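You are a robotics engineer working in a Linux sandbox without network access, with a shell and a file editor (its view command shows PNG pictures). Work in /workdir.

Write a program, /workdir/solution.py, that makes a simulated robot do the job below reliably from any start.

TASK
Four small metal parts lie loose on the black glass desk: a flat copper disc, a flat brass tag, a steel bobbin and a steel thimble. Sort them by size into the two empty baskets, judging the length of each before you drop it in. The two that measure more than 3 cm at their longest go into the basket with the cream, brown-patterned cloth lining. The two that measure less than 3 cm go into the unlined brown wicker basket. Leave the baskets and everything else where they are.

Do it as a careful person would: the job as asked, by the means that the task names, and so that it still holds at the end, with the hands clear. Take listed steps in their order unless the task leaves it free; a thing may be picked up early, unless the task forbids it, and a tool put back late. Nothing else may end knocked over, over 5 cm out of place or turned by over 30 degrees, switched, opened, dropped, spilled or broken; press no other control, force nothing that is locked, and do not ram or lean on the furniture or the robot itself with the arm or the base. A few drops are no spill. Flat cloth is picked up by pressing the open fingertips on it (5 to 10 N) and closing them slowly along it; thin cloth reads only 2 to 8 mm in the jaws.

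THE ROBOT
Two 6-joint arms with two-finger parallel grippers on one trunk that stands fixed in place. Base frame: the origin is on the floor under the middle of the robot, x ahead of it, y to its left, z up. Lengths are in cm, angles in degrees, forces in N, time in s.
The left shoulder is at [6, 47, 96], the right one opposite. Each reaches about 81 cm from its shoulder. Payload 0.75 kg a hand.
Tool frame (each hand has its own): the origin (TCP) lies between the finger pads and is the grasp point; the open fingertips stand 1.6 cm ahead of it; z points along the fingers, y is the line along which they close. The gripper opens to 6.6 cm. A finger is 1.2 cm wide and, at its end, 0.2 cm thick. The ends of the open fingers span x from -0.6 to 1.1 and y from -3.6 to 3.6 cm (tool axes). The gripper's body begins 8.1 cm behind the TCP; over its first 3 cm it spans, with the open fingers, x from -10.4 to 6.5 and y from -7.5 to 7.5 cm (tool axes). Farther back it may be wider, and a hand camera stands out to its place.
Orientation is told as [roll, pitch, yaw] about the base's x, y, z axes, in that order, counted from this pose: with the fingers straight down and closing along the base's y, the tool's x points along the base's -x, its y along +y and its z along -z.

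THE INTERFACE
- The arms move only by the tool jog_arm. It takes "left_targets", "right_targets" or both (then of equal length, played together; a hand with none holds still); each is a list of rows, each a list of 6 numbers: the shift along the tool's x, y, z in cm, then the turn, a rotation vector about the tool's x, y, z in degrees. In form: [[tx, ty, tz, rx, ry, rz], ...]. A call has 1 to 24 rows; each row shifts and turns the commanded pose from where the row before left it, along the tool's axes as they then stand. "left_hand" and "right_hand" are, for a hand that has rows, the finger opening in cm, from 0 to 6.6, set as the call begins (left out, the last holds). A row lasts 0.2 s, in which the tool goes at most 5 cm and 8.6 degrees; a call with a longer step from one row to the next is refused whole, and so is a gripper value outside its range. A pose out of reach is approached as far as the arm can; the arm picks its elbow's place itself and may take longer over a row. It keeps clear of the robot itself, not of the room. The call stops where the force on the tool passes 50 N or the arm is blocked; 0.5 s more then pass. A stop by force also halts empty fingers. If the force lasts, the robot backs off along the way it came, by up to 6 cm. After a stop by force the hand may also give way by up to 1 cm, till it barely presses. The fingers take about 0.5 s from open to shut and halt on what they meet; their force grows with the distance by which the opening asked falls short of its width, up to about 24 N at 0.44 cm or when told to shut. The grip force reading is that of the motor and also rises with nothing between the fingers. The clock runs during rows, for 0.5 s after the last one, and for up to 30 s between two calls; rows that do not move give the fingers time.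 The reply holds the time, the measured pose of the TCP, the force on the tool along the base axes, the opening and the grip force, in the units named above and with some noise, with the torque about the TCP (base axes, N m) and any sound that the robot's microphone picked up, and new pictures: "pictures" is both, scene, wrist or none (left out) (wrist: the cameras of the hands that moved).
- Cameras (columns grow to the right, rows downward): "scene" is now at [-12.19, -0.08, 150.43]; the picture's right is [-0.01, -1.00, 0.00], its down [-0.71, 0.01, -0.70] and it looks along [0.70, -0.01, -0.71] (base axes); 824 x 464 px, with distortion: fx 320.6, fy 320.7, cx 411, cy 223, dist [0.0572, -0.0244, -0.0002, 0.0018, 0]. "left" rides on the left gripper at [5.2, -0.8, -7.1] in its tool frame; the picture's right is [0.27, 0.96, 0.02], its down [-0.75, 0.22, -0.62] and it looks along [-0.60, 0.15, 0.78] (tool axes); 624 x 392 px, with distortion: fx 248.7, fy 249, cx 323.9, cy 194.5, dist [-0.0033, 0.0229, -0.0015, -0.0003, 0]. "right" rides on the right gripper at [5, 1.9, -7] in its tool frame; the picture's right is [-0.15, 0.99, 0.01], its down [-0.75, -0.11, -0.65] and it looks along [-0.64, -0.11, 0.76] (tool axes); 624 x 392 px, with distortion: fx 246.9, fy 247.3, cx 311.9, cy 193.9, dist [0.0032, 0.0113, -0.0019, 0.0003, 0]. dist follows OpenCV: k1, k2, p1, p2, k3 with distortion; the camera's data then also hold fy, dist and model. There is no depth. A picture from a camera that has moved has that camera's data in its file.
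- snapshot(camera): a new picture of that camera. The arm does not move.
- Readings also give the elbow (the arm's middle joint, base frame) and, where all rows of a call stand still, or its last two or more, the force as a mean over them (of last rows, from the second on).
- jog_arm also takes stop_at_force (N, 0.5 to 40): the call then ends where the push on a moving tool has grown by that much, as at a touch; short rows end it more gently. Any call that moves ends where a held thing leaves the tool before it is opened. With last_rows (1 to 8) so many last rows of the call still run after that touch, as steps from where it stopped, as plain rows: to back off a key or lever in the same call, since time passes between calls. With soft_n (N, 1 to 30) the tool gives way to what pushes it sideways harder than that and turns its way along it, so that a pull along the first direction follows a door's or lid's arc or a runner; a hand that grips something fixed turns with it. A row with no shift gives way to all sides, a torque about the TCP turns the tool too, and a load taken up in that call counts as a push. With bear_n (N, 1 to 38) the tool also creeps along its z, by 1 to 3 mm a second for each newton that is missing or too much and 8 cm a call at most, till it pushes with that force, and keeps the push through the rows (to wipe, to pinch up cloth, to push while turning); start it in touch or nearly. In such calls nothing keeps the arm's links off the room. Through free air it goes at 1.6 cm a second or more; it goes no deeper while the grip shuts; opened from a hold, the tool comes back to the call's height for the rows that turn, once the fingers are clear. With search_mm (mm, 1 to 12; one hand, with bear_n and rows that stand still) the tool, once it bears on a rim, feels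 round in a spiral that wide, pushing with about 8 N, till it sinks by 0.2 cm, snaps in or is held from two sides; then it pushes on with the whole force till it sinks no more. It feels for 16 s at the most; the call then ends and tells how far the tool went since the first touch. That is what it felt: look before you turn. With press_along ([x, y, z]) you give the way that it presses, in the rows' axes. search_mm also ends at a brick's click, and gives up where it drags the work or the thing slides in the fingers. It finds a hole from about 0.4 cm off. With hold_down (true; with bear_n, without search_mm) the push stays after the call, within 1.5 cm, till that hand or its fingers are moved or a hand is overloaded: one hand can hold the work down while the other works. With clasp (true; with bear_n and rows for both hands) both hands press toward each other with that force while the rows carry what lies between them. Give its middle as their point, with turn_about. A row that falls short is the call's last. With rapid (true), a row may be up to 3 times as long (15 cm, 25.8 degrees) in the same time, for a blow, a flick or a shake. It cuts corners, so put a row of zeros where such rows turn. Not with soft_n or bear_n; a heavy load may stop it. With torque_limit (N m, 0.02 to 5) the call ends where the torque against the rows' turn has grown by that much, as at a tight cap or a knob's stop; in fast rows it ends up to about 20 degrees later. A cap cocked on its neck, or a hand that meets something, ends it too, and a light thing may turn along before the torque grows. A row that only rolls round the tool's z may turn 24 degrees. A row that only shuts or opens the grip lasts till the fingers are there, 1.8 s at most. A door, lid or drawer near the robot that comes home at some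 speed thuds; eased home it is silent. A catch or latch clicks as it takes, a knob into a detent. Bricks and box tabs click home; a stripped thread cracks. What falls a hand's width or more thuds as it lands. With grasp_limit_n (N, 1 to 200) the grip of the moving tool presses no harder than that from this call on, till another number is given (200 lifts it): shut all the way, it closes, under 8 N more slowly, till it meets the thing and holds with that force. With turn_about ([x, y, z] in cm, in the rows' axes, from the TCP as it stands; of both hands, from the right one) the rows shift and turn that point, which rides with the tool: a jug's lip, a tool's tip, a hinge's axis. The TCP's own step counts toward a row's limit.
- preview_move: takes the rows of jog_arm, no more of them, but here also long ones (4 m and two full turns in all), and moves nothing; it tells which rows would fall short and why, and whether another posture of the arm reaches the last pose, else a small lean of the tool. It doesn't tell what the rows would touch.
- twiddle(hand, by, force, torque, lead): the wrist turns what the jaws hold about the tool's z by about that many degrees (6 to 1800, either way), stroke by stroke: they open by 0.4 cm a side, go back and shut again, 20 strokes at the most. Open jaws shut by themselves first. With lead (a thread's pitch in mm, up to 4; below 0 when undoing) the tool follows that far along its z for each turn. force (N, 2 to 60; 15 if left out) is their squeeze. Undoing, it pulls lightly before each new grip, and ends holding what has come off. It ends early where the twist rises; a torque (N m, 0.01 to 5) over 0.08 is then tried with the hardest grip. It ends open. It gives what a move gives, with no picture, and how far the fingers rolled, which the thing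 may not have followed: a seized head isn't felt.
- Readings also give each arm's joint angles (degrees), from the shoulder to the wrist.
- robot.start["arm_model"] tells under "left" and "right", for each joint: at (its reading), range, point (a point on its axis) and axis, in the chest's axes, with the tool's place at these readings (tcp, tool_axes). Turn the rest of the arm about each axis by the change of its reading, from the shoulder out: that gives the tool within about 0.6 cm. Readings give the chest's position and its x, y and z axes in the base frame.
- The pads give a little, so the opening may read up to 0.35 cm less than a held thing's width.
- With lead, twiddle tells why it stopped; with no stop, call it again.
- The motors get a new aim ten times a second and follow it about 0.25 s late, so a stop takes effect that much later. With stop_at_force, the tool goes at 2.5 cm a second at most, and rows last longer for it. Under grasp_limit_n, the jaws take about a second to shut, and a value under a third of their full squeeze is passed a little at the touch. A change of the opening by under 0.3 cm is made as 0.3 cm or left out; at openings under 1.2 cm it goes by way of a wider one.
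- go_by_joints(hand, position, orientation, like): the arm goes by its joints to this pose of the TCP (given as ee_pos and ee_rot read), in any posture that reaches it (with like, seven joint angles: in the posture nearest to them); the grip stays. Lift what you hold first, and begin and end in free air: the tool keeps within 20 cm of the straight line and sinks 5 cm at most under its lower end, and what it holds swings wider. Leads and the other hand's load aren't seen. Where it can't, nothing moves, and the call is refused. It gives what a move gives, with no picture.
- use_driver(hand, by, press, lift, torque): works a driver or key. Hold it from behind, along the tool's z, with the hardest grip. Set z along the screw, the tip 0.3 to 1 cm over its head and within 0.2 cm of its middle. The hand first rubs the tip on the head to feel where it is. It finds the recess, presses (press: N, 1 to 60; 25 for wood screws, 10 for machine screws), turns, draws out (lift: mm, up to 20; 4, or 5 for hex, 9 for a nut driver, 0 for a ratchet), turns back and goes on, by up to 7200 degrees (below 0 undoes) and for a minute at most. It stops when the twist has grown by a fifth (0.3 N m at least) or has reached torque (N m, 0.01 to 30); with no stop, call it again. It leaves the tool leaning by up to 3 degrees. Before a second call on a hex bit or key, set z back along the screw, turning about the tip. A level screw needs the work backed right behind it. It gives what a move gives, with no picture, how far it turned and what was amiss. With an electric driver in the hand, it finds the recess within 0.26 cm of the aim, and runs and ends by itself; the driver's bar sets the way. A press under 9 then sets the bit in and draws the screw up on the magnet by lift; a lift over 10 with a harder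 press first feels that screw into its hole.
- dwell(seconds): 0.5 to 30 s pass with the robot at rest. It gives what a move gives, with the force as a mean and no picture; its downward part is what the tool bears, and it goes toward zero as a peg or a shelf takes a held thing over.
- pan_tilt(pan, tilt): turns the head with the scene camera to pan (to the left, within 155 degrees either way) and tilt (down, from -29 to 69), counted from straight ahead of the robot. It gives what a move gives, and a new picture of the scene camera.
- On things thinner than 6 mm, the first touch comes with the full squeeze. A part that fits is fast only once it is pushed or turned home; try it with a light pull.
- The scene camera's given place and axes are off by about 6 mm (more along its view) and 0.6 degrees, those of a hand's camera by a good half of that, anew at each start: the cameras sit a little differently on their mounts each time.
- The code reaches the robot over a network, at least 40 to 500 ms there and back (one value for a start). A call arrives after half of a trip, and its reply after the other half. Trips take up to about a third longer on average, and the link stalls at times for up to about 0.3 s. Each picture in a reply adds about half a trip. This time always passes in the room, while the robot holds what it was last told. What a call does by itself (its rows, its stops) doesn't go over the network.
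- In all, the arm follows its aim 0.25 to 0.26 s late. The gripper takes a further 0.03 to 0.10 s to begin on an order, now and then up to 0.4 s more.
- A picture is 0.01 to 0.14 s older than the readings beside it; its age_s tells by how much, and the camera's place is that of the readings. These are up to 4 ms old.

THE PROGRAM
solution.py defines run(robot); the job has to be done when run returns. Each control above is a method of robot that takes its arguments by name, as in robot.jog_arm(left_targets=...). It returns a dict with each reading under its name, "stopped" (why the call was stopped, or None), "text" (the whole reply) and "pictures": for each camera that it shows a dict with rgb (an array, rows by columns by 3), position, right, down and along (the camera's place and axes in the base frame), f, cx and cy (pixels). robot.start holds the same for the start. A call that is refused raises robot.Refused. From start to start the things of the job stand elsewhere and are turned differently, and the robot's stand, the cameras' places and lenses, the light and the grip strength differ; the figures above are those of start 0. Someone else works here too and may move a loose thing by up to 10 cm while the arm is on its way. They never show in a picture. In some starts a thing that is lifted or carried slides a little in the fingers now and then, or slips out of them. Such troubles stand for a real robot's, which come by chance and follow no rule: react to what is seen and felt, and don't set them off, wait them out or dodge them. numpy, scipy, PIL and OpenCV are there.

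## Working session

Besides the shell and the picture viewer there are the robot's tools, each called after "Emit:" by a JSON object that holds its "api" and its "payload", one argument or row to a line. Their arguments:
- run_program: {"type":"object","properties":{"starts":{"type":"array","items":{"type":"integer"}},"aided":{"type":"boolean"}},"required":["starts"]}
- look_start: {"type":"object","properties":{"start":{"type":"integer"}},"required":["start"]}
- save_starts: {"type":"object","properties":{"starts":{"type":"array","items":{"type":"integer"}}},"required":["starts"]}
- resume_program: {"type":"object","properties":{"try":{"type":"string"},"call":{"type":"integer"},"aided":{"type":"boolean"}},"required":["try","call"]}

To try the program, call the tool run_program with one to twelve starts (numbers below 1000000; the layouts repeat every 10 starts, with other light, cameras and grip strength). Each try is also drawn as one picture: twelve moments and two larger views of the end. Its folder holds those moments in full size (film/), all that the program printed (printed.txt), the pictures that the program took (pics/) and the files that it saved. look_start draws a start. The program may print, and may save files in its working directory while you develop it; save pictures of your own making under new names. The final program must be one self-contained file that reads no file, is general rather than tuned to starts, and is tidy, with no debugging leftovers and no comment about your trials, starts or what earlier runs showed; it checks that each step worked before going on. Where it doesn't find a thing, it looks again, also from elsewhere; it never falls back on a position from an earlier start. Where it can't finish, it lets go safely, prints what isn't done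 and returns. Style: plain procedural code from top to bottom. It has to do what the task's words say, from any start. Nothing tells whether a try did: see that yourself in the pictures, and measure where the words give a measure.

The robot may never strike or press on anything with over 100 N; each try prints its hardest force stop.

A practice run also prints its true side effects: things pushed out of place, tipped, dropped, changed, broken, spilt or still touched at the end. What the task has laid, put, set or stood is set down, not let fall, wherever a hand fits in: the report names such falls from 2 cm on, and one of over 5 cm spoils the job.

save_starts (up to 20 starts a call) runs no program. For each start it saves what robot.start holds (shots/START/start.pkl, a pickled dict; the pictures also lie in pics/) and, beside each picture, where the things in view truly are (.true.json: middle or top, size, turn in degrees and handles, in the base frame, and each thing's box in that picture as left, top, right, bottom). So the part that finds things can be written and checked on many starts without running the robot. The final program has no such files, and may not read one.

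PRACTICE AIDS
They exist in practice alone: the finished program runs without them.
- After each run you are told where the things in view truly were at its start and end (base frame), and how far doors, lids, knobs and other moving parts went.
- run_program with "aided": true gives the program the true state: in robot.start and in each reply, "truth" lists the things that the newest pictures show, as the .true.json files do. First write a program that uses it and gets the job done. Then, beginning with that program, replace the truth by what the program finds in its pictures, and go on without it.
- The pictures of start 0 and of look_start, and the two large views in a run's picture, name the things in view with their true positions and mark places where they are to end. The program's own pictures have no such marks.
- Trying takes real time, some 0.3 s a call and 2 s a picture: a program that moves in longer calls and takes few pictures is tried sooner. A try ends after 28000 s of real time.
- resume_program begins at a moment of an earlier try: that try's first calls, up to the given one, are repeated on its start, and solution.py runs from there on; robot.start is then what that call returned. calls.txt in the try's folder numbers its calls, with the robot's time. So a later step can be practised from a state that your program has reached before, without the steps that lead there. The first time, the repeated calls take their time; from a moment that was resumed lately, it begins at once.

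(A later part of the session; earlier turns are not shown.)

Emit:
{"api": "run_program", "payload": {
  "starts": [2,3,6,7,8],
  "aided": true
}}

```text
start 2: the program ran to its end; ended at 533 s after 219 calls; force stops 0; side effects: none; picture: runs/009_start2/film.png
truly, at the start (base frame, cm): thimble middle [63.5, 6.3, 79.6], turned -172.0 degrees; wicker basket middle [64.1, -10.2, 84.6], turned 10.0 degrees; steel bobbin middle [41.1, -7.2, 79.2], turned -139.0 degrees; brass fob middle [44.3, -0.1, 78.8], turned -166.0 degrees; lined basket middle [66.1, 23.7, 83.0], turned -45.0 degrees; copper disc middle [46.7, 24.6, 78.7], turned 84.0 degrees
truly, at the end (base frame, cm): wicker basket middle [64.1, -10.2, 84.6], turned 10.0 degrees; steel bobbin middle [70.9, -13.0, 79.6], turned 81.0 degrees; brass fob middle [67.1, 22.2, 79.2], turned 164.0 degrees; lined basket middle [66.1, 23.7, 83.0], turned -45.0 degrees; copper disc middle [63.2, 26.4, 79.2], turned 60.0 degrees
Looking again: the fingers did not close on the part.
220 calls 91 pics

start 3: the program ran to its end; ended at 1501 s after 547 calls; force stops 0; side effects: none; picture: runs/009_start3/film.png
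truly, at the start (base frame, cm): thimble middle [66.4, 18.6, 79.9], turned 118.0 degrees; wicker basket middle [63.3, -15.7, 84.5], turned -21.0 degrees; steel bobbin middle [41.1, 18.5, 79.4], turned -54.0 degrees; brass fob middle [44.8, 8.9, 79.0], turned 22.0 degrees; lined basket middle [63.9, 30.4, 83.0], turned 2.0 degrees; copper disc middle [47.3, 32.8, 78.9], turned 114.0 degrees
truly, at the end (base frame, cm): thimble middle [66.4, 18.6, 79.9], turned 118.0 degrees; wicker basket middle [63.3, -15.7, 84.5], turned -21.0 degrees; brass fob middle [62.2, 32.3, 79.4], turned 88.0 degrees; lined basket middle [63.5, 31.2, 83.0], turned -1.0 degrees; copper disc middle [62.7, 32.7, 79.7], turned -156.0 degrees
Looking again: the part no longer shows where it was.
Looking again: the fingers met something above the desk.
Looking again: the fingers met something above the desk.
Looking again: the fingers met something above the desk.
Looking again: the fingers met something above the desk.
Looking again: no hand can get at the part.
Looking again: no hand can get at the part.
Looking again: the fingers did not close on the part.
Looking again: the fingers did not close on the part.
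Looking again: the fingers did not close on the part.
Looking again: the fingers did not close on the part.
Looking again: no hand can get at the part.
Looking again: no hand can get at the part.
Looking again: no hand can get at the part.
Not done: only 1 of 2 parts are known to be in the wicker basket.
548 calls 279 pics

start 6: the program ran to its end; ended at 514 s after 212 calls; force stops 0; side effects: none; picture: runs/009_start6/film.png
truly, at the start (base frame, cm): thimble middle [51.4, 40.6, 79.6], turned 145.0 degrees; wicker basket middle [64.1, 20.2, 84.4], turned -97.0 degrees; steel bobbin middle [30.9, 48.8, 79.2], turned -162.0 degrees; brass fob middle [51.5, 51.6, 78.8], turned -129.0 degrees; lined basket middle [65.8, 68.4, 83.0], turned -178.0 degrees; copper disc middle [41.4, 72.6, 78.7], turned -40.0 degrees
truly, at the end (base frame, cm): thimble middle [55.8, 23.6, 80.0], turned 129.0 degrees; wicker basket middle [64.1, 20.2, 84.4], turned -97.0 degrees; lined basket middle [65.8, 68.4, 83.0], turned -178.0 degrees; copper disc middle [67.3, 71.4, 79.4], turned -152.0 degrees
Looking again: the part no longer shows where it was.
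Looking again: no hand can get at the part.
Looking again: no hand can get at the part.
Looking again: no hand can get at the part.
Looking again: no hand can get at the part.
213 calls 106 pics

start 7: the program ran to its end; ended at 640 s after 241 calls; force stops 0; side effects: none; picture: runs/009_start7/film.png
truly, at the start (base frame, cm): thimble middle [55.9, 14.4, 79.5], turned -99.0 degrees; wicker basket middle [59.1, -15.1, 84.2], turned -62.0 degrees; steel bobbin middle [39.4, -12.0, 79.1], turned -1.0 degrees; brass fob middle [43.1, 3.5, 78.7], turned 22.0 degrees; lined basket middle [60.9, 32.2, 82.7], turned 137.0 degrees; copper disc middle [40.5, 13.0, 78.6], turned 51.0 degrees
truly, at the end (base frame, cm): thimble middle [63.2, -18.2, 79.7], turned -168.0 degrees; wicker basket middle [59.1, -15.1, 84.2], turned -62.0 degrees; brass fob middle [60.4, 31.9, 79.1], turned 29.0 degrees; lined basket middle [60.9, 32.2, 82.7], turned 137.0 degrees; copper disc middle [59.2, 31.5, 79.4], turned -68.0 degrees
Carrying was broken off: stopped in row 4 (left hand): the held thing left the tool; 
242 calls 107 pics

start 8: the program ran to its end; ended at 1391 s after 446 calls; force stops 0; side effects: none; picture: runs/009_start8/film.png
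truly, at the start (base frame, cm): thimble middle [66.0, 12.4, 79.2], turned 104.0 degrees; wicker basket middle [67.2, -9.5, 83.6], turned 39.0 degrees; steel bobbin middle [43.5, 1.8, 78.7], turned -17.0 degrees; brass fob middle [55.6, 16.6, 78.3], turned -91.0 degrees; lined basket middle [69.3, 28.1, 82.1], turned -96.0 degrees; copper disc middle [61.8, 9.4, 78.3], turned -122.0 degrees
truly, at the end (base frame, cm): wicker basket middle [67.2, -9.5, 83.6], turned 39.0 degrees; brass fob middle [57.9, 23.1, 78.3], turned -67.0 degrees; lined basket middle [69.3, 28.1, 82.1], turned -96.0 degrees
Carrying was broken off: stopped in row 7 (left hand): the held thing left the tool; 
Looking again: no hand can get at the part.
Looking again: the part no longer shows where it was.
Looking again: no hand can get at the part.
Carrying was broken off: stopped in row 23 (left hand): the held thing left the tool;
Looking again: no hand can get at the part.
Looking again: no hand can get at the part.
Looking again: the part no longer shows where it was.
Looking again: the fingers did not close on the part.
Looking again: the fingers did not close on the part.
Looking again: the fingers did not close on the part.
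Not done: only 0 of 2 parts are known to be in the lined basket.
447 calls 232 pics
```

```bash
cd /workdir; ls runs; cat runs/009_start3/notes.txt; cat runs/009_start3/printed.txt
```

```text
002_start0
003_start11
004_start0
004_start3
004_start7
005_start20
005_start21
005_start22
005_start23
005_start24
005_start25
005_start26
005_start27
005_start28
005_start29
006_start30
006_start31
006_start32
006_start33
006_start34
006_start35
006_start36
006_start37
006_start38
006_start39
006_start46
006_start6
007_start0
008_start1
008_start2
008_start20
008_start3
008_start4
008_start5
008_start6
008_start7
008_start8
008_start9
009_start2
009_start3
009_start6
009_start7
009_start8
  3 head l [3.1 2.1] q0.94 w [2.8 0.9] q0.98
  5   sight [0.13 0.  ] 6.24 2.84 h 17.84
  6   sight [-0.06  0.11] 6.14 2.76 h 19.30
  8   sight [0.12 0.47] 6.29 2.81 h 8.46
  8     cal brass fob [0.28 0.33] desk 0.01 [ 0.   0.  -0.4  1.5  0.7 -0.8]
  8 inspect left [47.25 10.25] brass fob [0.28 0.33] 5.96 2.67 1 True l [0.1 0.3] q0.94 w [-0.   0.5] q0.98
  8   grasp left [23.  3.  0.] gap 5.44 price 0.37 t 0.11
  8   grasp right [-156.   32.    0.] gap 4.50 price 3.71 t 0.19
  8   release left tipz 1.53 lean 3.34 roll -103.84 gap 2.66 t 0.86
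  8   release right None t 0.87
  8 >> A part measures 6.0 cm, so it belongs in the lined basket.
  8   grasp left [23.  3.  0.] gap 5.44 price 0.37 t 0.10
 13   sight [-0.12  0.01] 6.08 2.79 h 16.42
 13     cal brass fob [0.15 0.32] desk -0.11 [-0.1 -0.  -0.1  1.5  0.5 -0.9]
 14   sight [-0.09 -0.  ] 6.00 2.74 h 10.06
 14     cal brass fob [0.16 0.35] desk -0.05 [-0.1 -0.1 -0.1  1.6  0.5 -1. ]
 15    TRUE MOVE pick_up brass fob [44.8, 8.9, 79.0] [41.2, 3.6, 79.0] [6.0, 2.6, 0.4] 22.00
 15   sight MISS h 5.21
 15 >> Looking again: the part no longer shows where it was.
 20    TRUE MOVE locate_baskets brass fob [41.2, 3.6, 79.0] [39.9, 1.6, 79.0] [6.0, 2.6, 0.4] 22.00
 20 head l [0.5 0.5] q0.93 w [0.1 0.5] q0.98
 22   sight [0.08 0.13] 6.03 2.72 h 17.61
 23   sight [ 0.05 -0.  ] 6.09 2.73 h 19.17
 25   sight [0.03 0.06] 6.03 2.69 h 8.05
 25     cal brass fob [0.19 0.24] desk -0.01 [-0.1 -0.  -0.3  1.6  0.7 -0.6]
 25 inspect left [40.    1.75] brass fob [0.19 0.24] 6.05 2.70 0 True l [0.5 0.5] q0.93 w [0.2 0.4] q0.98
 25   grasp left [23.  2.  0.] gap 8.04 price 0.45 t 0.08
 25   grasp right [-157.    7.    0.] gap 7.76 price 0.64 t 0.07
 25   release left tipz 1.51 lean 2.45 roll -103.28 gap 2.55 t 0.79
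 25   release right None t 0.84
 25 >> A part measures 6.0 cm, so it belongs in the lined basket.
 25   grasp left [23.  2.  0.] gap 8.04 price 0.45 t 0.08
 30   sight [-0.04  0.03] 6.09 2.78 h 16.84
 30     cal brass fob [0.12 0.21] desk -0.03 [-0.2  0.1 -0.2  1.6  0.6 -0.7]
 31   sight [-0.08 -0.  ] 5.97 2.71 h 10.29
 31     cal brass fob [0.12 0.24] desk 0.05 [-0.2  0.  -0.2  1.6  0.6 -0.8]
 32   sight [-0.15 -0.06] 5.93 2.71 h 4.49
 32     cal brass fob [0.08 0.28] desk 0.11 [-0.2  0.  -0.2  1.6  0.6 -0.9]
 42   touch [-0.01 -0.05  0.06] [ 1.  -0.2  0.2] [5.0, -5.5, 12.6]
 43     cal brass fob [0.06 0.29] desk 0.11 [-0.2  0.  -0.2  1.6  0.6 -0.9]
 43 PICKED 2.48 29.00
 43   release left tipz 1.52 lean 0.75 roll -106.84 gap 2.47 t 0.81
 48    TRUE MOVE put_in_basket brass fob [61.9, 31.6, 90.2] [62.6, 31.4, 83.2] [6.0, 2.6, 0.4] 92.00
 53 PUT {'lined': 1, 'wicker': 0}
 58    TRUE MOVE locate_baskets brass fob [62.6, 31.4, 83.2] [62.5, 31.5, 79.4] [6.0, 2.6, 0.4] 90.00
 58 head l [0.4 0.5] q0.94 w [0.1 0.5] q0.98
 60   sight [ 0.02 -0.05] 2.34 2.21 h 19.34
 61   sight [0.03 0.03] 2.31 2.19 h 19.10
 63   sight [ 0.   -0.06] 2.25 2.25 h 7.99
 63     cal steel bobbin [-0.08  0.27] desk 0.06 [-0.2  0.  -0.1  1.5  0.6 -0.6]
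 63 inspect left [41.5 19. ] steel bobbin [-0.08  0.27] 2.25 2.25 0 True l [0.3 0.5] q0.94 w [0.  0.5] q0.98
 63   grasp left [-24.   8.  -0.] gap 5.54 price 0.29 t 0.08
 63   grasp right [ 62. -49.  -0.] gap 1.34 price 9.27 t 0.21
 63   release left None t 0.79
 63   release right tipz 4.33 lean 10.73 roll 134.85 gap 1.63 t 0.75
 63 >> A part measures 2.2 cm, so it belongs in the wicker basket.
 63   grasp left [-24.   8.  -0.] gap 5.54 price 0.29 t 0.08
 68   sight [0.08 0.02] 2.30 2.25 h 16.20
 68     cal steel bobbin [-0.06  0.27] desk 0.03 [-0.2  0.1 -0.2  1.5  0.6 -0.6]
 69   sight [ 0.06 -0.03] 2.38 2.19 h 10.10
 69     cal steel bobbin [-0.06  0.26] desk 0.01 [-0.2  0.1 -0.2  1.5  0.6 -0.6]
 70   sight [ 0.12 -0.03] 2.50 2.19 h 5.25
 70     cal steel bobbin [-0.07  0.27] desk 0.00 [-0.2  0.2 -0.3  1.5  0.7 -0.6]
 77   touch [-0.03  0.1   0.04] [-0.   0.  -0.1] [-8.5, 5.1, 10.4]
 78     cal steel bobbin [-0.07  0.26] desk 0.05 [-0.2  0.1 -0.3  1.5  0.7 -0.6]
 78 PICKED 1.97 29.00
 89   touch [-0.03 -0.04  0.05] [-0.1  0.1  0.1] [4.3, -4.1, 6.2]
 93 RELAYED [array([42.,  0.])]
 98    TRUE MOVE locate_baskets steel bobbin [42.0, 0.0, 91.9] [41.8, -0.1, 79.4] [2.1, 2.1, 1.2] 79.00
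 98 head l [0.4 0.4] q0.94 w [0.  0.4] q0.98
100   sight [ 0.03 -0.03] 2.44 2.19 h 17.54
101   sight [0. 0.] 2.25 2.25 h 19.35
103   sight [0.06 0.  ] 2.25 2.25 h 8.13
103     cal steel bobbin [0.13 0.15] desk 0.14 [-0.2  0.  -0.3  1.6  0.7 -0.6]
103 inspect left [42.  0.] steel bobbin [0.13 0.15] 2.25 2.25 0 True l [0.4 0.4] q0.94 w [0.1 0.4] q0.98
103   grasp left [87. 11. -1.] gap 7.54 price 0.35 t 0.09
103   grasp right [-96.  10.   1.] gap 7.36 price 0.43 t 0.13
103   release left None t 0.77
103   release right tipz 4.24 lean 6.19 roll 138.37 gap 1.62 t 0.73
108   sight [0.03 0.12] 2.43 2.43 h 19.52
109   sight [ 0.06 -0.12] 2.38 2.25 h 17.59
111   sight [-0.16 -0.25] 2.31 2.25 h 8.62
111     cal steel bobbin [-0.1   0.21] desk 0.11 [-0.4  0.2 -0.6  0.1  1.6 -0.8]
111 inspect right [41.93  0.05] steel bobbin [-0.1   0.21] 2.38 2.31 1 True l [0.2 0.4] q0.94 w [-0.1  0.5] q0.98
111 >> A part measures 2.4 cm, so it belongs in the wicker basket.
111   grasp right [-90.  10.   1.] gap 4.11 price 0.31 t 0.13
116   sight [-0.03 -0.06] 2.50 2.31 h 17.35
116     cal steel bobbin [-0.13  0.23] desk 0.09 [-0.4  0.2 -0.6  0.1  1.6 -0.8]
117   sight [-0.03 -0.09] 2.47 2.39 h 10.33
117     cal steel bobbin [-0.12  0.23] desk 0.09 [-0.4  0.2 -0.6  0.1  1.6 -0.8]
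118   sight [-0.09 -0.13] 2.75 2.31 h 5.17
118     cal steel bobbin [-0.15  0.22] desk 0.09 [-0.4  0.2 -0.6  0.1  1.6 -0.8]
126   touch [ 0.08 -0.03  0.3 ] [-0.1  0.3 -0.2] [10.0, 11.6, 14.6]
127     cal steel bobbin [-0.11  0.27] desk 0.17 [-0.5  0.4 -0.7  0.2  1.6 -0.8]
127 PICKED 1.90 28.80
127   release right tipz 4.16 lean 7.04 roll 135.20 gap 1.66 t 0.77
132    TRUE MOVE put_in_basket steel bobbin [58.5, -20.6, 93.1] [59.6, -19.7, 85.6] [2.1, 2.1, 1.2] 55.00
137 PUT {'lined': 1, 'wicker': 1}
142    TRUE MOVE locate_baskets steel bobbin [59.6, -19.7, 85.6] [59.8, -20.1, 79.8] [2.1, 2.1, 1.2] 55.00
142 head l [0.2 0.4] q0.94 w [-0.1  0.5] q0.98
145   sight [ 0.05 -0.18] 3.63 3.55 h 19.02
146   sight [ 0.03 -0.06] 3.62 3.56 h 18.25
148   sight [ 0.03 -0.09] 3.56 3.44 h 8.03
148     cal copper disc [-0.06  0.32] desk 0.09 [-0.3 -0.  -0.1  1.5  0.7 -0.7]
148 inspect left [46.75 34.  ] copper disc [-0.06  0.32] 3.62 3.50 1 False l [0.2 0.4] q0.94 w [-0.1  0.5] q0.98
148   grasp left [ 2. -1.  0.] gap 2.94 price 0.53 t 0.10
148   grasp right [-107.   50.    0.] gap -0.48 price inf t 0.18
148   release left tipz 1.51 lean 2.90 roll 158.69 gap 2.24 t 0.73
148   release right None t 0.75
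148 >> A part measures 3.6 cm, so it belongs in the lined basket.
148   grasp left [ 2. -1.  0.] gap 2.94 price 0.53 t 0.09
153   sight [-0.27 -0.05] 3.62 3.58 h 17.07
153     cal copper disc [-0.    0.21] desk 0.09 [-0.3  0.  -0.2  1.4  0.6 -0.4]
154   sight [-0.22 -0.03] 3.54 3.45 h 10.10
154     cal copper disc [0.   0.17] desk 0.07 [-0.2  0.1 -0.4  1.4  0.6 -0.3]
155   sight [-0.19 -0.01] 3.44 3.42 h 5.20
155     cal copper disc [-0.02  0.19] desk 0.05 [-0.2  0.1 -0.4  1.3  0.7 -0.1]
162   touch [ 0.06 -0.13  0.07] [-0.2 -0.3  0.5] [-4.4, 0.9, 12.9]
163     cal copper disc [-0.02  0.19] desk 0.09 [-0.2  0.1 -0.4  1.3  0.7 -0.1]
163 PICKED 3.40 29.20
163   release left tipz 1.52 lean 2.17 roll -108.92 gap 2.37 t 0.91
168    TRUE MOVE put_in_basket copper disc [62.5, 32.1, 90.0] [63.3, 31.8, 83.3] [3.6, 3.6, 0.3] -153.00
173 PUT {'lined': 2, 'wicker': 1}
178    TRUE MOVE locate_baskets copper disc [63.3, 31.8, 83.3] [63.0, 32.0, 79.7] [3.6, 3.6, 0.3] -153.00
178 head l [0.4 0.3] q0.94 w [0.  0.3] q0.98
180   sight [ 0.03 -0.11] 2.17 1.70 h 16.84
181   sight [-0.08 -0.08] 1.86 1.81 h 19.00
183   sight [0.   0.03] 1.88 1.81 h 14.41
183     cal thimble [0.07 0.16] desk 0.12 [-0.3  0.  -0.3  1.5  0.6 -0.7]
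183 inspect left [68.25 19.  ] thimble [0.07 0.16] 1.88 1.81 1 True l [0.1 0.2] q0.94 w [-0.1  0.4] q0.98
183   grasp left [ 14. -44.  12.] gap 0.05 price 18.84 t 0.30
183   grasp right [-116.   50.   20.] gap -0.72 price inf t 0.29
183   release left None t 0.85
183   release right tipz 4.05 lean 4.45 roll 140.55 gap 1.67 t 0.84
183 >> A part measures 1.9 cm, so it belongs in the wicker basket.
183   grasp left [ 14. -44.  12.] gap 0.05 price 18.84 t 0.31
188   sight MISS h 17.33
194   touch [ 0.11 -0.2   1.21] [ 0.1 -0.3  0.1] [-25.7, 19.1, 8.6]
194 >> Looking again: the fingers met something above the desk.
199 head l [0.2 0.1] q0.94 w [-0.1  0.4] q0.98
201   sight [ 0.06 -0.05] 2.24 1.93 h 16.98
202   sight [0.03 0.  ] 2.12 2.06 h 19.11
204   sight [ 0.03 -0.06] 1.89 1.82 h 14.24
204     cal thimble [0.03 0.08] desk 0.13 [-0.3  0.  -0.3  1.4  0.6 -0.7]
204 inspect left [68. 19.] thimble [0.03 0.08] 1.86 1.81 2 True l [ 0. -0.] q0.94 w [-0.2  0.4] q0.98
204   grasp left [-166.   37.   -7.] gap -0.34 price 19.28 t 0.38
204   grasp right [-117.   50.   20.] gap -0.72 price inf t 0.37
204   release left None t 0.90
204   release right tipz 4.31 lean 9.01 roll 131.38 gap 1.80 t 0.86
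204 >> A part measures 1.9 cm, so it belongs in the wicker basket.
204   grasp left [-166.   37.   -7.] gap -0.34 price 19.28 t 0.37
210   sight [0.03 0.03] 1.94 1.69 h 16.51
210     cal thimble [0.01 0.1 ] desk 0.08 [-0.3  0.1 -0.3  1.4  0.6 -0.7]
211   sight [0.05 0.05] 1.90 1.86 h 10.00
211     cal thimble [0.05 0.13] desk 0.08 [-0.3  0.1 -0.2  1.5  0.5 -0.7]
212   sight [0.   0.01] 2.01 1.90 h 4.47
212     cal thimble [0.05 0.12] desk 0.07 [-0.3  0.1 -0.3  1.5  0.5 -0.7]
216   touch [ 0.05 -0.11  1.62] [-0.2  0.6  0. ] [18.1, -15.1, 9.5]
216 >> Looking again: the fingers met something above the desk.
222    TRUE MOVE locate_baskets brass fob [62.5, 31.6, 79.4] [62.3, 32.2, 79.4] [6.0, 2.6, 0.4] 88.00
222    TRUE MOVE locate_baskets lined basket [63.9, 30.5, 83.0] [63.6, 31.1, 83.0] [21.0, 18.0, 8.5] 0.00
222    TRUE MOVE locate_baskets copper disc [63.0, 32.1, 79.7] [62.8, 32.6, 79.7] [3.6, 3.6, 0.3] -155.00
222 head l [0.1 0.1] q0.94 w [-0.2  0.4] q0.98
224   sight [0.03 0.03] 2.19 1.81 h 17.02
225   sight [0.04 0.01] 2.04 2.04 h 18.88
227   sight [-0.02  0.02] 1.86 1.72 h 14.24
227     cal thimble [0.03 0.12] desk 0.12 [-0.4  0.  -0.3  1.4  0.6 -0.6]
227 inspect left [67.75 19.  ] thimble [0.03 0.12] 1.90 1.81 0 True l [-0. -0.] q0.94 w [-0.3  0.4] q0.98
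227   grasp left [-170.   34.   -8.] gap 0.07 price 15.47 t 0.23
227   grasp right [-116.   50.   20.] gap -0.72 price inf t 0.23
227   release left None t 0.91
227   release right tipz 4.45 lean 9.34 roll 152.54 gap 1.60 t 0.92
227 >> A part measures 1.9 cm, so it belongs in the wicker basket.
227   grasp left [-170.   34.   -8.] gap 0.07 price 15.47 t 0.24
233   sight [-0.   -0.03] 2.00 1.81 h 17.14
233     cal thimble [-0.01  0.11] desk 0.07 [-0.4  0.1 -0.3  1.4  0.6 -0.6]
234   sight [-0.02  0.04] 2.01 1.87 h 9.72
234     cal thimble [-0.04  0.15] desk 0.08 [-0.4  0.1 -0.3  1.5  0.6 -0.6]
235   sight [-0.07 -0.03] 2.25 2.10 h 4.91
235     cal thimble [-0.09  0.13] desk 0.08 [-0.3  0.1 -0.2  1.4  0.7 -0.7]
239   touch [ 0.14 -0.09  1.04] [-0.2  0.8  0.8] [14.6, -9.5, 8.3]
239 >> Looking again: the fingers met something above the desk.
245 head l [-0.2 -0.1] q0.94 w [-0.3  0.4] q0.98
247   sight [0.   0.06] 2.25 1.88 h 16.57
248   sight [-0.03 -0.03] 1.94 1.81 h 18.83
250   sight [0.   0.03] 1.90 1.81 h 14.04
250     cal thimble [0.01 0.1 ] desk 0.12 [-0.4  0.1 -0.3  1.4  0.7 -0.6]
250 inspect left [67.5 19. ] thimble [0.01 0.1 ] 1.86 1.81 1 True l [-0.2 -0.2] q0.94 w [-0.3  0.4] q0.98
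250   grasp left [-170.   34.   -8.] gap 0.06 price 15.52 t 0.30
250   grasp right [-117.   50.   20.] gap -0.72 price inf t 0.30
250   release left None t 0.92
250   release right tipz 3.79 lean 15.21 roll 139.54 gap 1.74 t 0.84
250 >> A part measures 1.9 cm, so it belongs in the wicker basket.
250   grasp left [-170.   34.   -8.] gap 0.06 price 15.52 t 0.30
256   sight [0.08 0.02] 1.94 1.90 h 17.13
256     cal thimble [0.03 0.11] desk 0.07 [-0.4  0.1 -0.3  1.4  0.6 -0.6]
257   sight [ 0. -0.] 1.86 1.86 h 10.04
257     cal thimble [0.02 0.12] desk 0.07 [-0.4  0.1 -0.3  1.4  0.6 -0.6]
258   sight [ 0.14 -0.08] 1.79 1.35 h 4.64
258     cal thimble [0.2  0.01] desk 0.04 [-0.4  0.2 -0.5  1.4  0.6 -0.7]
263   touch [ 0.16 -0.13  1.07] [0.2 1.4 0.4] [19.2, -14.3, 9.7]
263 >> Looking again: the fingers met something above the desk.
269 head l [ 0.  -0.2] q0.94 w [-0.2  0.3] q0.98
270 inspect left [67.5 19. ] None
273 inspect right [ 46.   -22.25] None
275 inspect right [ 84.75 -41.  ] None
278 inspect left [46.75 34.25] None
279 inspect left [47.   25.75] None
280 inspect left [38.   36.25] None
281 inspect left [42.25 27.25] None
283 inspect left [63.   7.5] None
285 inspect left [70.5 10.5] None
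286 inspect left [60. 15.] None
288 inspect left [66.  0.] None
289 inspect left [55.5  4.5] None
290 inspect left [52.5 12. ] None
293 inspect right [58.5 -3. ] None
295 inspect left [78.  13.5] None
297 inspect left [57.  22.5] None
298 inspect left [48.   1.5] None
299 inspect left [45.  9.] None
303 inspect right [51. -6.] None
307   sight MISS h 16.51
308   sight [-0.38 -0.94] 1.50 1.38 h 18.79
310   sight [-0.81  0.75] 2.21 1.33 h 13.44
310     cal thimble [6.33 4.72] desk 0.10 [-0.4  0.1 -0.3  1.5  0.7 -0.3]
310 inspect left [75.  22.5] thimble [6.33 4.72] 2.22 1.31 6 False l [-0.1 -0.1] q0.94 w [-0.3  0.4] q0.98
310   grasp left [-145.   49.   19.] gap -1.36 price inf t 0.65
310   grasp right [-147.   50.  -20.] gap -0.81 price inf t 0.63
310   release left None t 0.87
310   release right tipz 3.76 lean 3.03 roll 138.31 gap 1.62 t 0.84
310 >> A part measures 2.2 cm, so it belongs in the wicker basket.
310   grasp left [-145.   49.   19.] gap -1.36 price inf t 0.66
310 >> Looking again: no hand can get at the part.
314 head l [-0.1 -0.1] q0.94 w [-0.3  0.5] q0.98
316   sight MISS h 16.57
317   sight [-0.49 -0.86] 1.63 1.49 h 18.98
319   sight [-0.81  0.75] 2.18 1.27 h 13.73
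319     cal thimble [6.25 4.75] desk 0.09 [-0.4  0.1 -0.4  1.5  0.8 -0.2]
319 inspect left [75.  22.5] thimble [6.25 4.75] 2.22 1.30 6 False l [-0.1 -0.1] q0.94 w [-0.3  0.6] q0.98
319   grasp left [ 34. -38. -20.] gap -1.41 price inf t 0.63
319   grasp right [-147.   50.  -20.] gap -0.81 price inf t 0.62
319   release left None t 0.89
319   release right tipz 3.84 lean 4.59 roll 136.66 gap 1.64 t 0.88
319 >> A part measures 2.2 cm, so it belongs in the wicker basket.
319   grasp left [ 34. -38. -20.] gap -1.41 price inf t 0.62
319 >> Looking again: no hand can get at the part.
323 head l [-0.2 -0.1] q0.94 w [-0.3  0.5] q0.98
325   sight MISS h 16.51
326   sight MISS h 18.79
326   false shape [73.   23.15] 2.13 1.31 thimble [6.6  4.55]
327   sight MISS h 16.40
328   sight MISS h 18.92
328   false shape [74.53 29.47] 2.94 1.81 copper disc [11.83 -3.23]
328 inspect left [75.  22.5] None
329 inspect left [45. 18.] None
332 inspect right [ 54.  -13.5] None
333 inspect right [42.  -4.5] None
336 inspect left [39.  3.] None
337 inspect left [37.5 12. ] None
340 inspect right [ 45. -12.] None
341 inspect right [34.5 -7.5] None
343 inspect right [ 55.5 -24. ] None
344 inspect right [ 37.5 -15. ] None
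346   sight [ 0.09 -0.24] 2.05 2.02 h 18.54
347   sight [-0.34  0.13] 2.02 1.81 h 18.73
349   sight [-0.19 -0.  ] 1.94 1.81 h 8.10
349     cal steel bobbin [-24.87  -1.98] desk -0.01 [-0.6  0.4 -0.5  0.4  1.9 -0.9]
349 inspect right [ 37.5 -24. ] steel bobbin [-24.87  -1.98] 1.95 1.85 1 False l [-0.2 -0.2] q0.94 w [-0.4  0.4] q0.98
349   grasp left [ 95.  46. -20.] gap 0.24 price 18.71 t 0.30
349   grasp right [13.  7. -0.] gap 2.87 price 0.38 t 0.14
349   release left None t 0.86
349   release right tipz 3.35 lean 14.07 roll 141.10 gap 1.55 t 0.86
349 >> A part measures 2.0 cm, so it belongs in the wicker basket.
349   grasp right [13.  7. -0.] gap 2.87 price 0.38 t 0.13
354   sight [-0.37  0.01] 1.99 1.81 h 17.47
354     cal steel bobbin [-24.98  -2.03] desk -0.09 [-0.3  0.3 -0.2 -0.3  1.5  0.7]
355   sight [-0.26 -0.07] 1.96 1.78 h 10.39
355     cal steel bobbin [-25.13  -2.09] desk -0.12 [-0.2  0.3 -0.1 -0.5  1.4  1.1]
356   sight [-0.27 -0.  ] 1.82 1.80 h 5.13
356     cal steel bobbin [-25.36  -2.14] desk -0.15 [-0.2  0.2 -0.  -0.5  1.5  1.2]
362   touch [-0.02  0.07  0.08] [-0.3 -0.4 -0. ] [-0.1, -0.5, 11.8]
364 >> Looking again: the fingers did not close on the part.
369 head l [-0.2 -0.2] q0.94 w [-0.4  0.3] q0.98
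371   sight [-0.32  0.26] 2.10 1.88 h 18.56
372   sight [0.11 0.24] 2.02 1.93 h 19.32
374   sight [-0.3   0.26] 1.96 1.74 h 8.30
374     cal steel bobbin [-24.88  -2.27] desk -0.10 [-0.4  0.4 -0.3 -0.1  2.1 -0.5]
374 inspect right [ 37.5 -24. ] steel bobbin [-24.88  -2.27] 1.94 1.75 2 False l [-0.2 -0.3] q0.94 w [-0.5  0.3] q0.98
374   grasp left [ 97.  48. -19.] gap -0.26 price 24.86 t 0.37
374   grasp right [-30.   1.   1.] gap 1.59 price 3.42 t 0.23
374   release left None t 0.89
374   release right tipz 4.30 lean 5.07 roll -126.34 gap 1.76 t 0.87
374 >> A part measures 1.9 cm, so it belongs in the wicker basket.
374   grasp right [-30.   1.   1.] gap 1.59 price 3.42 t 0.22
379   sight [-0.42  0.26] 2.12 1.65 h 16.58
379     cal steel bobbin [-24.85  -1.99] desk -0.18 [-0.4  0.7 -0.9 -0.1  2.1 -1. ]
380   sight [-0.29  0.29] 2.02 1.64 h 10.26
380     cal steel bobbin [-24.96  -1.74] desk -0.26 [-0.4  0.8 -1.1  0.1  2.3 -1.7]
381   sight MISS h 5.07
388   touch [0.03 0.02 0.19] [-0.1 -0.3 -0.1] [1.8, 1.0, 20.2]
390 >> Looking again: the fingers did not close on the part.
395 head l [-0.1 -0. ] q0.94 w [-0.4  0.5] q0.98
397   sight MISS h 19.25
398   sight [-0.07  0.08] 2.03 1.96 h 18.52
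400   sight [-0.03  0.22] 1.99 1.90 h 8.53
400     cal steel bobbin [-24.88  -2.03] desk -0.13 [-0.6  0.6 -0.6  0.4  2.  -1.7]
400 inspect right [ 37.5 -24. ] steel bobbin [-24.88  -2.03] 1.98 1.85 2 False l [-0.1 -0.1] q0.94 w [-0.4  0.4] q0.98
400   grasp left [100.  48. -15.] gap -0.20 price 21.63 t 0.35
400   grasp right [-0.  2.  1.] gap 1.79 price 2.51 t 0.28
400   release left None t 0.87
400   release right tipz 3.83 lean 6.44 roll 134.12 gap 1.60 t 0.84
400 >> A part measures 2.0 cm, so it belongs in the wicker basket.
400   grasp right [-0.  2.  1.] gap 1.79 price 2.51 t 0.28
405   sight [-0.38  0.14] 2.04 1.73 h 16.73
405     cal steel bobbin [-25.18  -2.09] desk -0.21 [-0.4  0.5 -0.5  0.1  2.1 -1.7]
406   sight [-0.29  0.09] 1.99 1.73 h 10.34
406     cal steel bobbin [-25.4  -2.1] desk -0.27 [-0.4  0.5 -0.4  0.   2.2 -1.8]
407   sight [-0.28  0.13] 1.88 1.69 h 5.01
407     cal steel bobbin [-25.59  -2.07] desk -0.33 [-0.4  0.4 -0.4  0.1  2.4 -1.7]
414   touch [-0.04  0.04  0.26] [0.2 0.3 0.1] [-8.8, -9.1, 21.0]
416 >> Looking again: the fingers did not close on the part.
421 head l [-0.3 -0.3] q0.94 w [-0.6  0.2] q0.98
423   sight [-0.16  0.28] 2.19 1.90 h 19.38
424   sight [0.03 0.07] 1.93 1.92 h 19.46
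426   sight [0.05 0.14] 2.07 1.87 h 7.99
426     cal steel bobbin [-25.07  -2.2 ] desk -0.27 [-0.4  0.5 -0.6  0.1  2.3 -1.3]
426 inspect right [ 37.5 -24. ] steel bobbin [-25.07  -2.2 ] 2.05 1.86 0 False l [-0.2 -0.3] q0.94 w [-0.6  0.3] q0.98
426   grasp left [ 95.  47. -20.] gap 0.04 price 21.62 t 0.22
426   grasp right [81.  8.  0.] gap 7.71 price 0.26 t 0.08
426   release left None t 0.89
426   release right tipz 3.62 lean 3.05 roll 136.38 gap 1.62 t 0.86
426 >> A part measures 2.1 cm, so it belongs in the wicker basket.
426   grasp right [81.  8.  0.] gap 7.71 price 0.26 t 0.07
431   sight [-0.03 -0.17] 1.97 1.87 h 16.70
431     cal steel bobbin [-25.03  -2.21] desk -0.31 [-0.4  0.7 -0.8  0.1  2.3 -1.2]
432   sight [-0.04 -0.12] 1.96 1.91 h 10.32
432     cal steel bobbin [-25.    -2.23] desk -0.35 [-0.4  0.8 -1.   0.1  2.5 -1.1]
433   sight [-0.03 -0.11] 1.83 1.77 h 4.88
433     cal steel bobbin [-24.98  -2.29] desk -0.38 [-0.4  0.8 -1.2  0.   2.6 -1.1]
440   touch [ 0.1  -0.12  0.37] [0.1 0.1 0.3] [-1.9, -1.2, 17.6]
442 >> Looking again: the fingers did not close on the part.
447 head l [-0.3 -0.1] q0.94 w [-0.4  0.4] q0.98
448 inspect right [ 37.5 -24. ] None
450 head l [-0.3 -0.1] q0.94 w [-0.5  0.3] q0.98
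451 inspect left [67.25 19.  ] None
454 inspect right [ 45.5 -22. ] None
457   sight MISS h 16.96
458   sight MISS h 18.50
458   false shape [ 91.21 -52.39] 5.50 3.07 steel bobbin [ 31.41 -32.29]
458 inspect right [ 83.   -43.25] None
461 inspect left [46.75 25.75] None
462 inspect left [46.5 34.5] None
463 inspect left [37.75 36.5 ] None
464 inspect left [42.25 27.25] None
468 inspect right [58. -5.] None
470 inspect left [63.   7.5] None
471 inspect left [60. 15.] None
473 inspect left [70.5 10.5] None
475   sight MISS h 17.12
476   sight MISS h 17.14
476   false shape [60.82 16.38] 2.83 1.54 thimble [-5.58 -2.22]
476 inspect left [55.5  4.5] None
479   sight MISS h 17.06
480   sight MISS h 19.44
480   false shape [58.34 -6.67] 5.32 1.27 steel bobbin [-1.46 13.43]
480 inspect left [66.  0.] None
481 inspect left [52.5 12. ] None
483 inspect left [57.  22.5] None
485 inspect left [78.  13.5] None
486 inspect left [48.   1.5] None
488   sight MISS h 16.68
489   sight [-0.45 -1.27] 1.99 1.24 h 18.83
491   sight [-0.73  0.27] 2.34 1.33 h 12.82
491     cal thimble [5.97 4.61] desk -0.17 [-0.5  0.4 -0.4  1.5  0.7 -0.4]
491 inspect left [75. 21.] thimble [5.97 4.61] 2.17 1.24 6 False l [-0.2 -0.1] q0.94 w [-0.5  0.3] q0.98
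491   grasp left [ 37. -41. -20.] gap -1.41 price inf t 0.64
491   grasp right [-120.   50.   20.] gap -0.82 price inf t 0.63
491   release left None t 0.90
491   release right tipz 3.81 lean 6.84 roll 134.73 gap 1.73 t 0.87
491 >> A part measures 2.2 cm, so it belongs in the wicker basket.
491   grasp left [ 37. -41. -20.] gap -1.41 price inf t 0.64
491 >> Looking again: no hand can get at the part.
495 head l [-0.2 -0.1] q0.94 w [-0.5  0.4] q0.98
497   sight [1.23 0.36] 2.08 1.33 h 16.45
498   sight MISS h 18.77
500   sight [-1.17  0.1 ] 2.27 1.31 h 13.22
500     cal thimble [6.19 4.75] desk -0.15 [-0.5  0.3 -0.2  1.5  0.7 -0.3]
500 inspect left [75. 21.] thimble [6.19 4.75] 2.27 1.31 7 False l [-0.3 -0.1] q0.94 w [-0.5  0.5] q0.98
500   grasp left [ 36. -43. -20.] gap -1.47 price inf t 0.70
500   grasp right [-147.   50.  -20.] gap -0.81 price inf t 0.68
500   release left None t 0.89
500   release right tipz 3.79 lean 1.88 roll 140.76 gap 1.63 t 0.86
500 >> A part measures 2.3 cm, so it belongs in the wicker basket.
500   grasp left [ 36. -43. -20.] gap -1.47 price inf t 0.70
500 >> Looking again: no hand can get at the part.
504 head l [-0.2 -0.1] q0.94 w [-0.5  0.5] q0.98
505 inspect left [75. 21.] None
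506 inspect left [45.  9.] None
509 inspect right [49.5 -7.5] None
512 inspect left [43.5 18. ] None
514 inspect right [40.5 -1.5] None
517   sight [1.47 0.16] 2.94 1.81 h 16.53
518   sight MISS h 18.81
520   sight [-0.72 -1.25] 5.50 2.06 h 14.74
520     cal thimble [7.43 8.36] desk -0.17 [-0.5  0.2  0.   1.4  0.6 -0.2]
520 inspect left [82.5 24. ] thimble [7.43 8.36] 5.50 2.06 2 False l [-0.2 -0.1] q0.94 w [-0.6  0.5] q0.98
520   grasp left [125.  50.   0.] gap -1.45 price inf t 0.26
520   grasp right [ 53. -50.   0.] gap 0.24 price inf t 0.25
520   release left tipz 1.50 lean 4.16 roll -102.61 gap 3.19 t 0.75
520   release right None t 0.93
520 >> A part measures 5.5 cm, so it belongs in the lined basket.
520   grasp left [125.  50.   0.] gap -1.45 price inf t 0.25
520 >> Looking again: no hand can get at the part.
524 head l [-0.3 -0.1] q0.94 w [-0.6  0.4] q0.98
526 inspect right [ 52.5 -15. ] None
530   sight [1.38 0.16] 2.94 1.88 h 16.82
531   sight MISS h 19.27
533   sight MISS h 14.71
533   false shape [73.84 27.75] 2.88 1.81 thimble [7.44 9.15]
533 inspect left [82.5 24. ] None
536 inspect left [37.5  6. ] None
537 inspect left [36. 15.] None
540 inspect right [ 42.  -10.5] None
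542   sight MISS h 19.72
543   sight MISS h 19.83
543   false shape [ 27.83 -10.02] 3.36 1.45 steel bobbin [-31.97  10.08]
543 inspect right [34.5 -7.5] None
545 inspect right [ 55.5 -24. ] None
546 inspect right [ 37.5 -18. ] None
547 >> Not done: only 1 of 2 parts are known to be in the wicker basket.
Looking again: the part no longer shows where it was.
Looking again: the fingers met something above the desk.
Looking again: the fingers met something above the desk.
Looking again: the fingers met something above the desk.
Looking again: the fingers met something above the desk.
Looking again: no hand can get at the part.
Looking again: no hand can get at the part.
Looking again: the fingers did not close on the part.
Looking again: the fingers did not close on the part.
Looking again: the fingers did not close on the part.
Looking again: the fingers did not close on the part.
Looking again: no hand can get at the part.
Looking again: no hand can get at the part.
Looking again: no hand can get at the part.
Not done: only 1 of 2 parts are known to be in the wicker basket.
548 calls 279 pics
```

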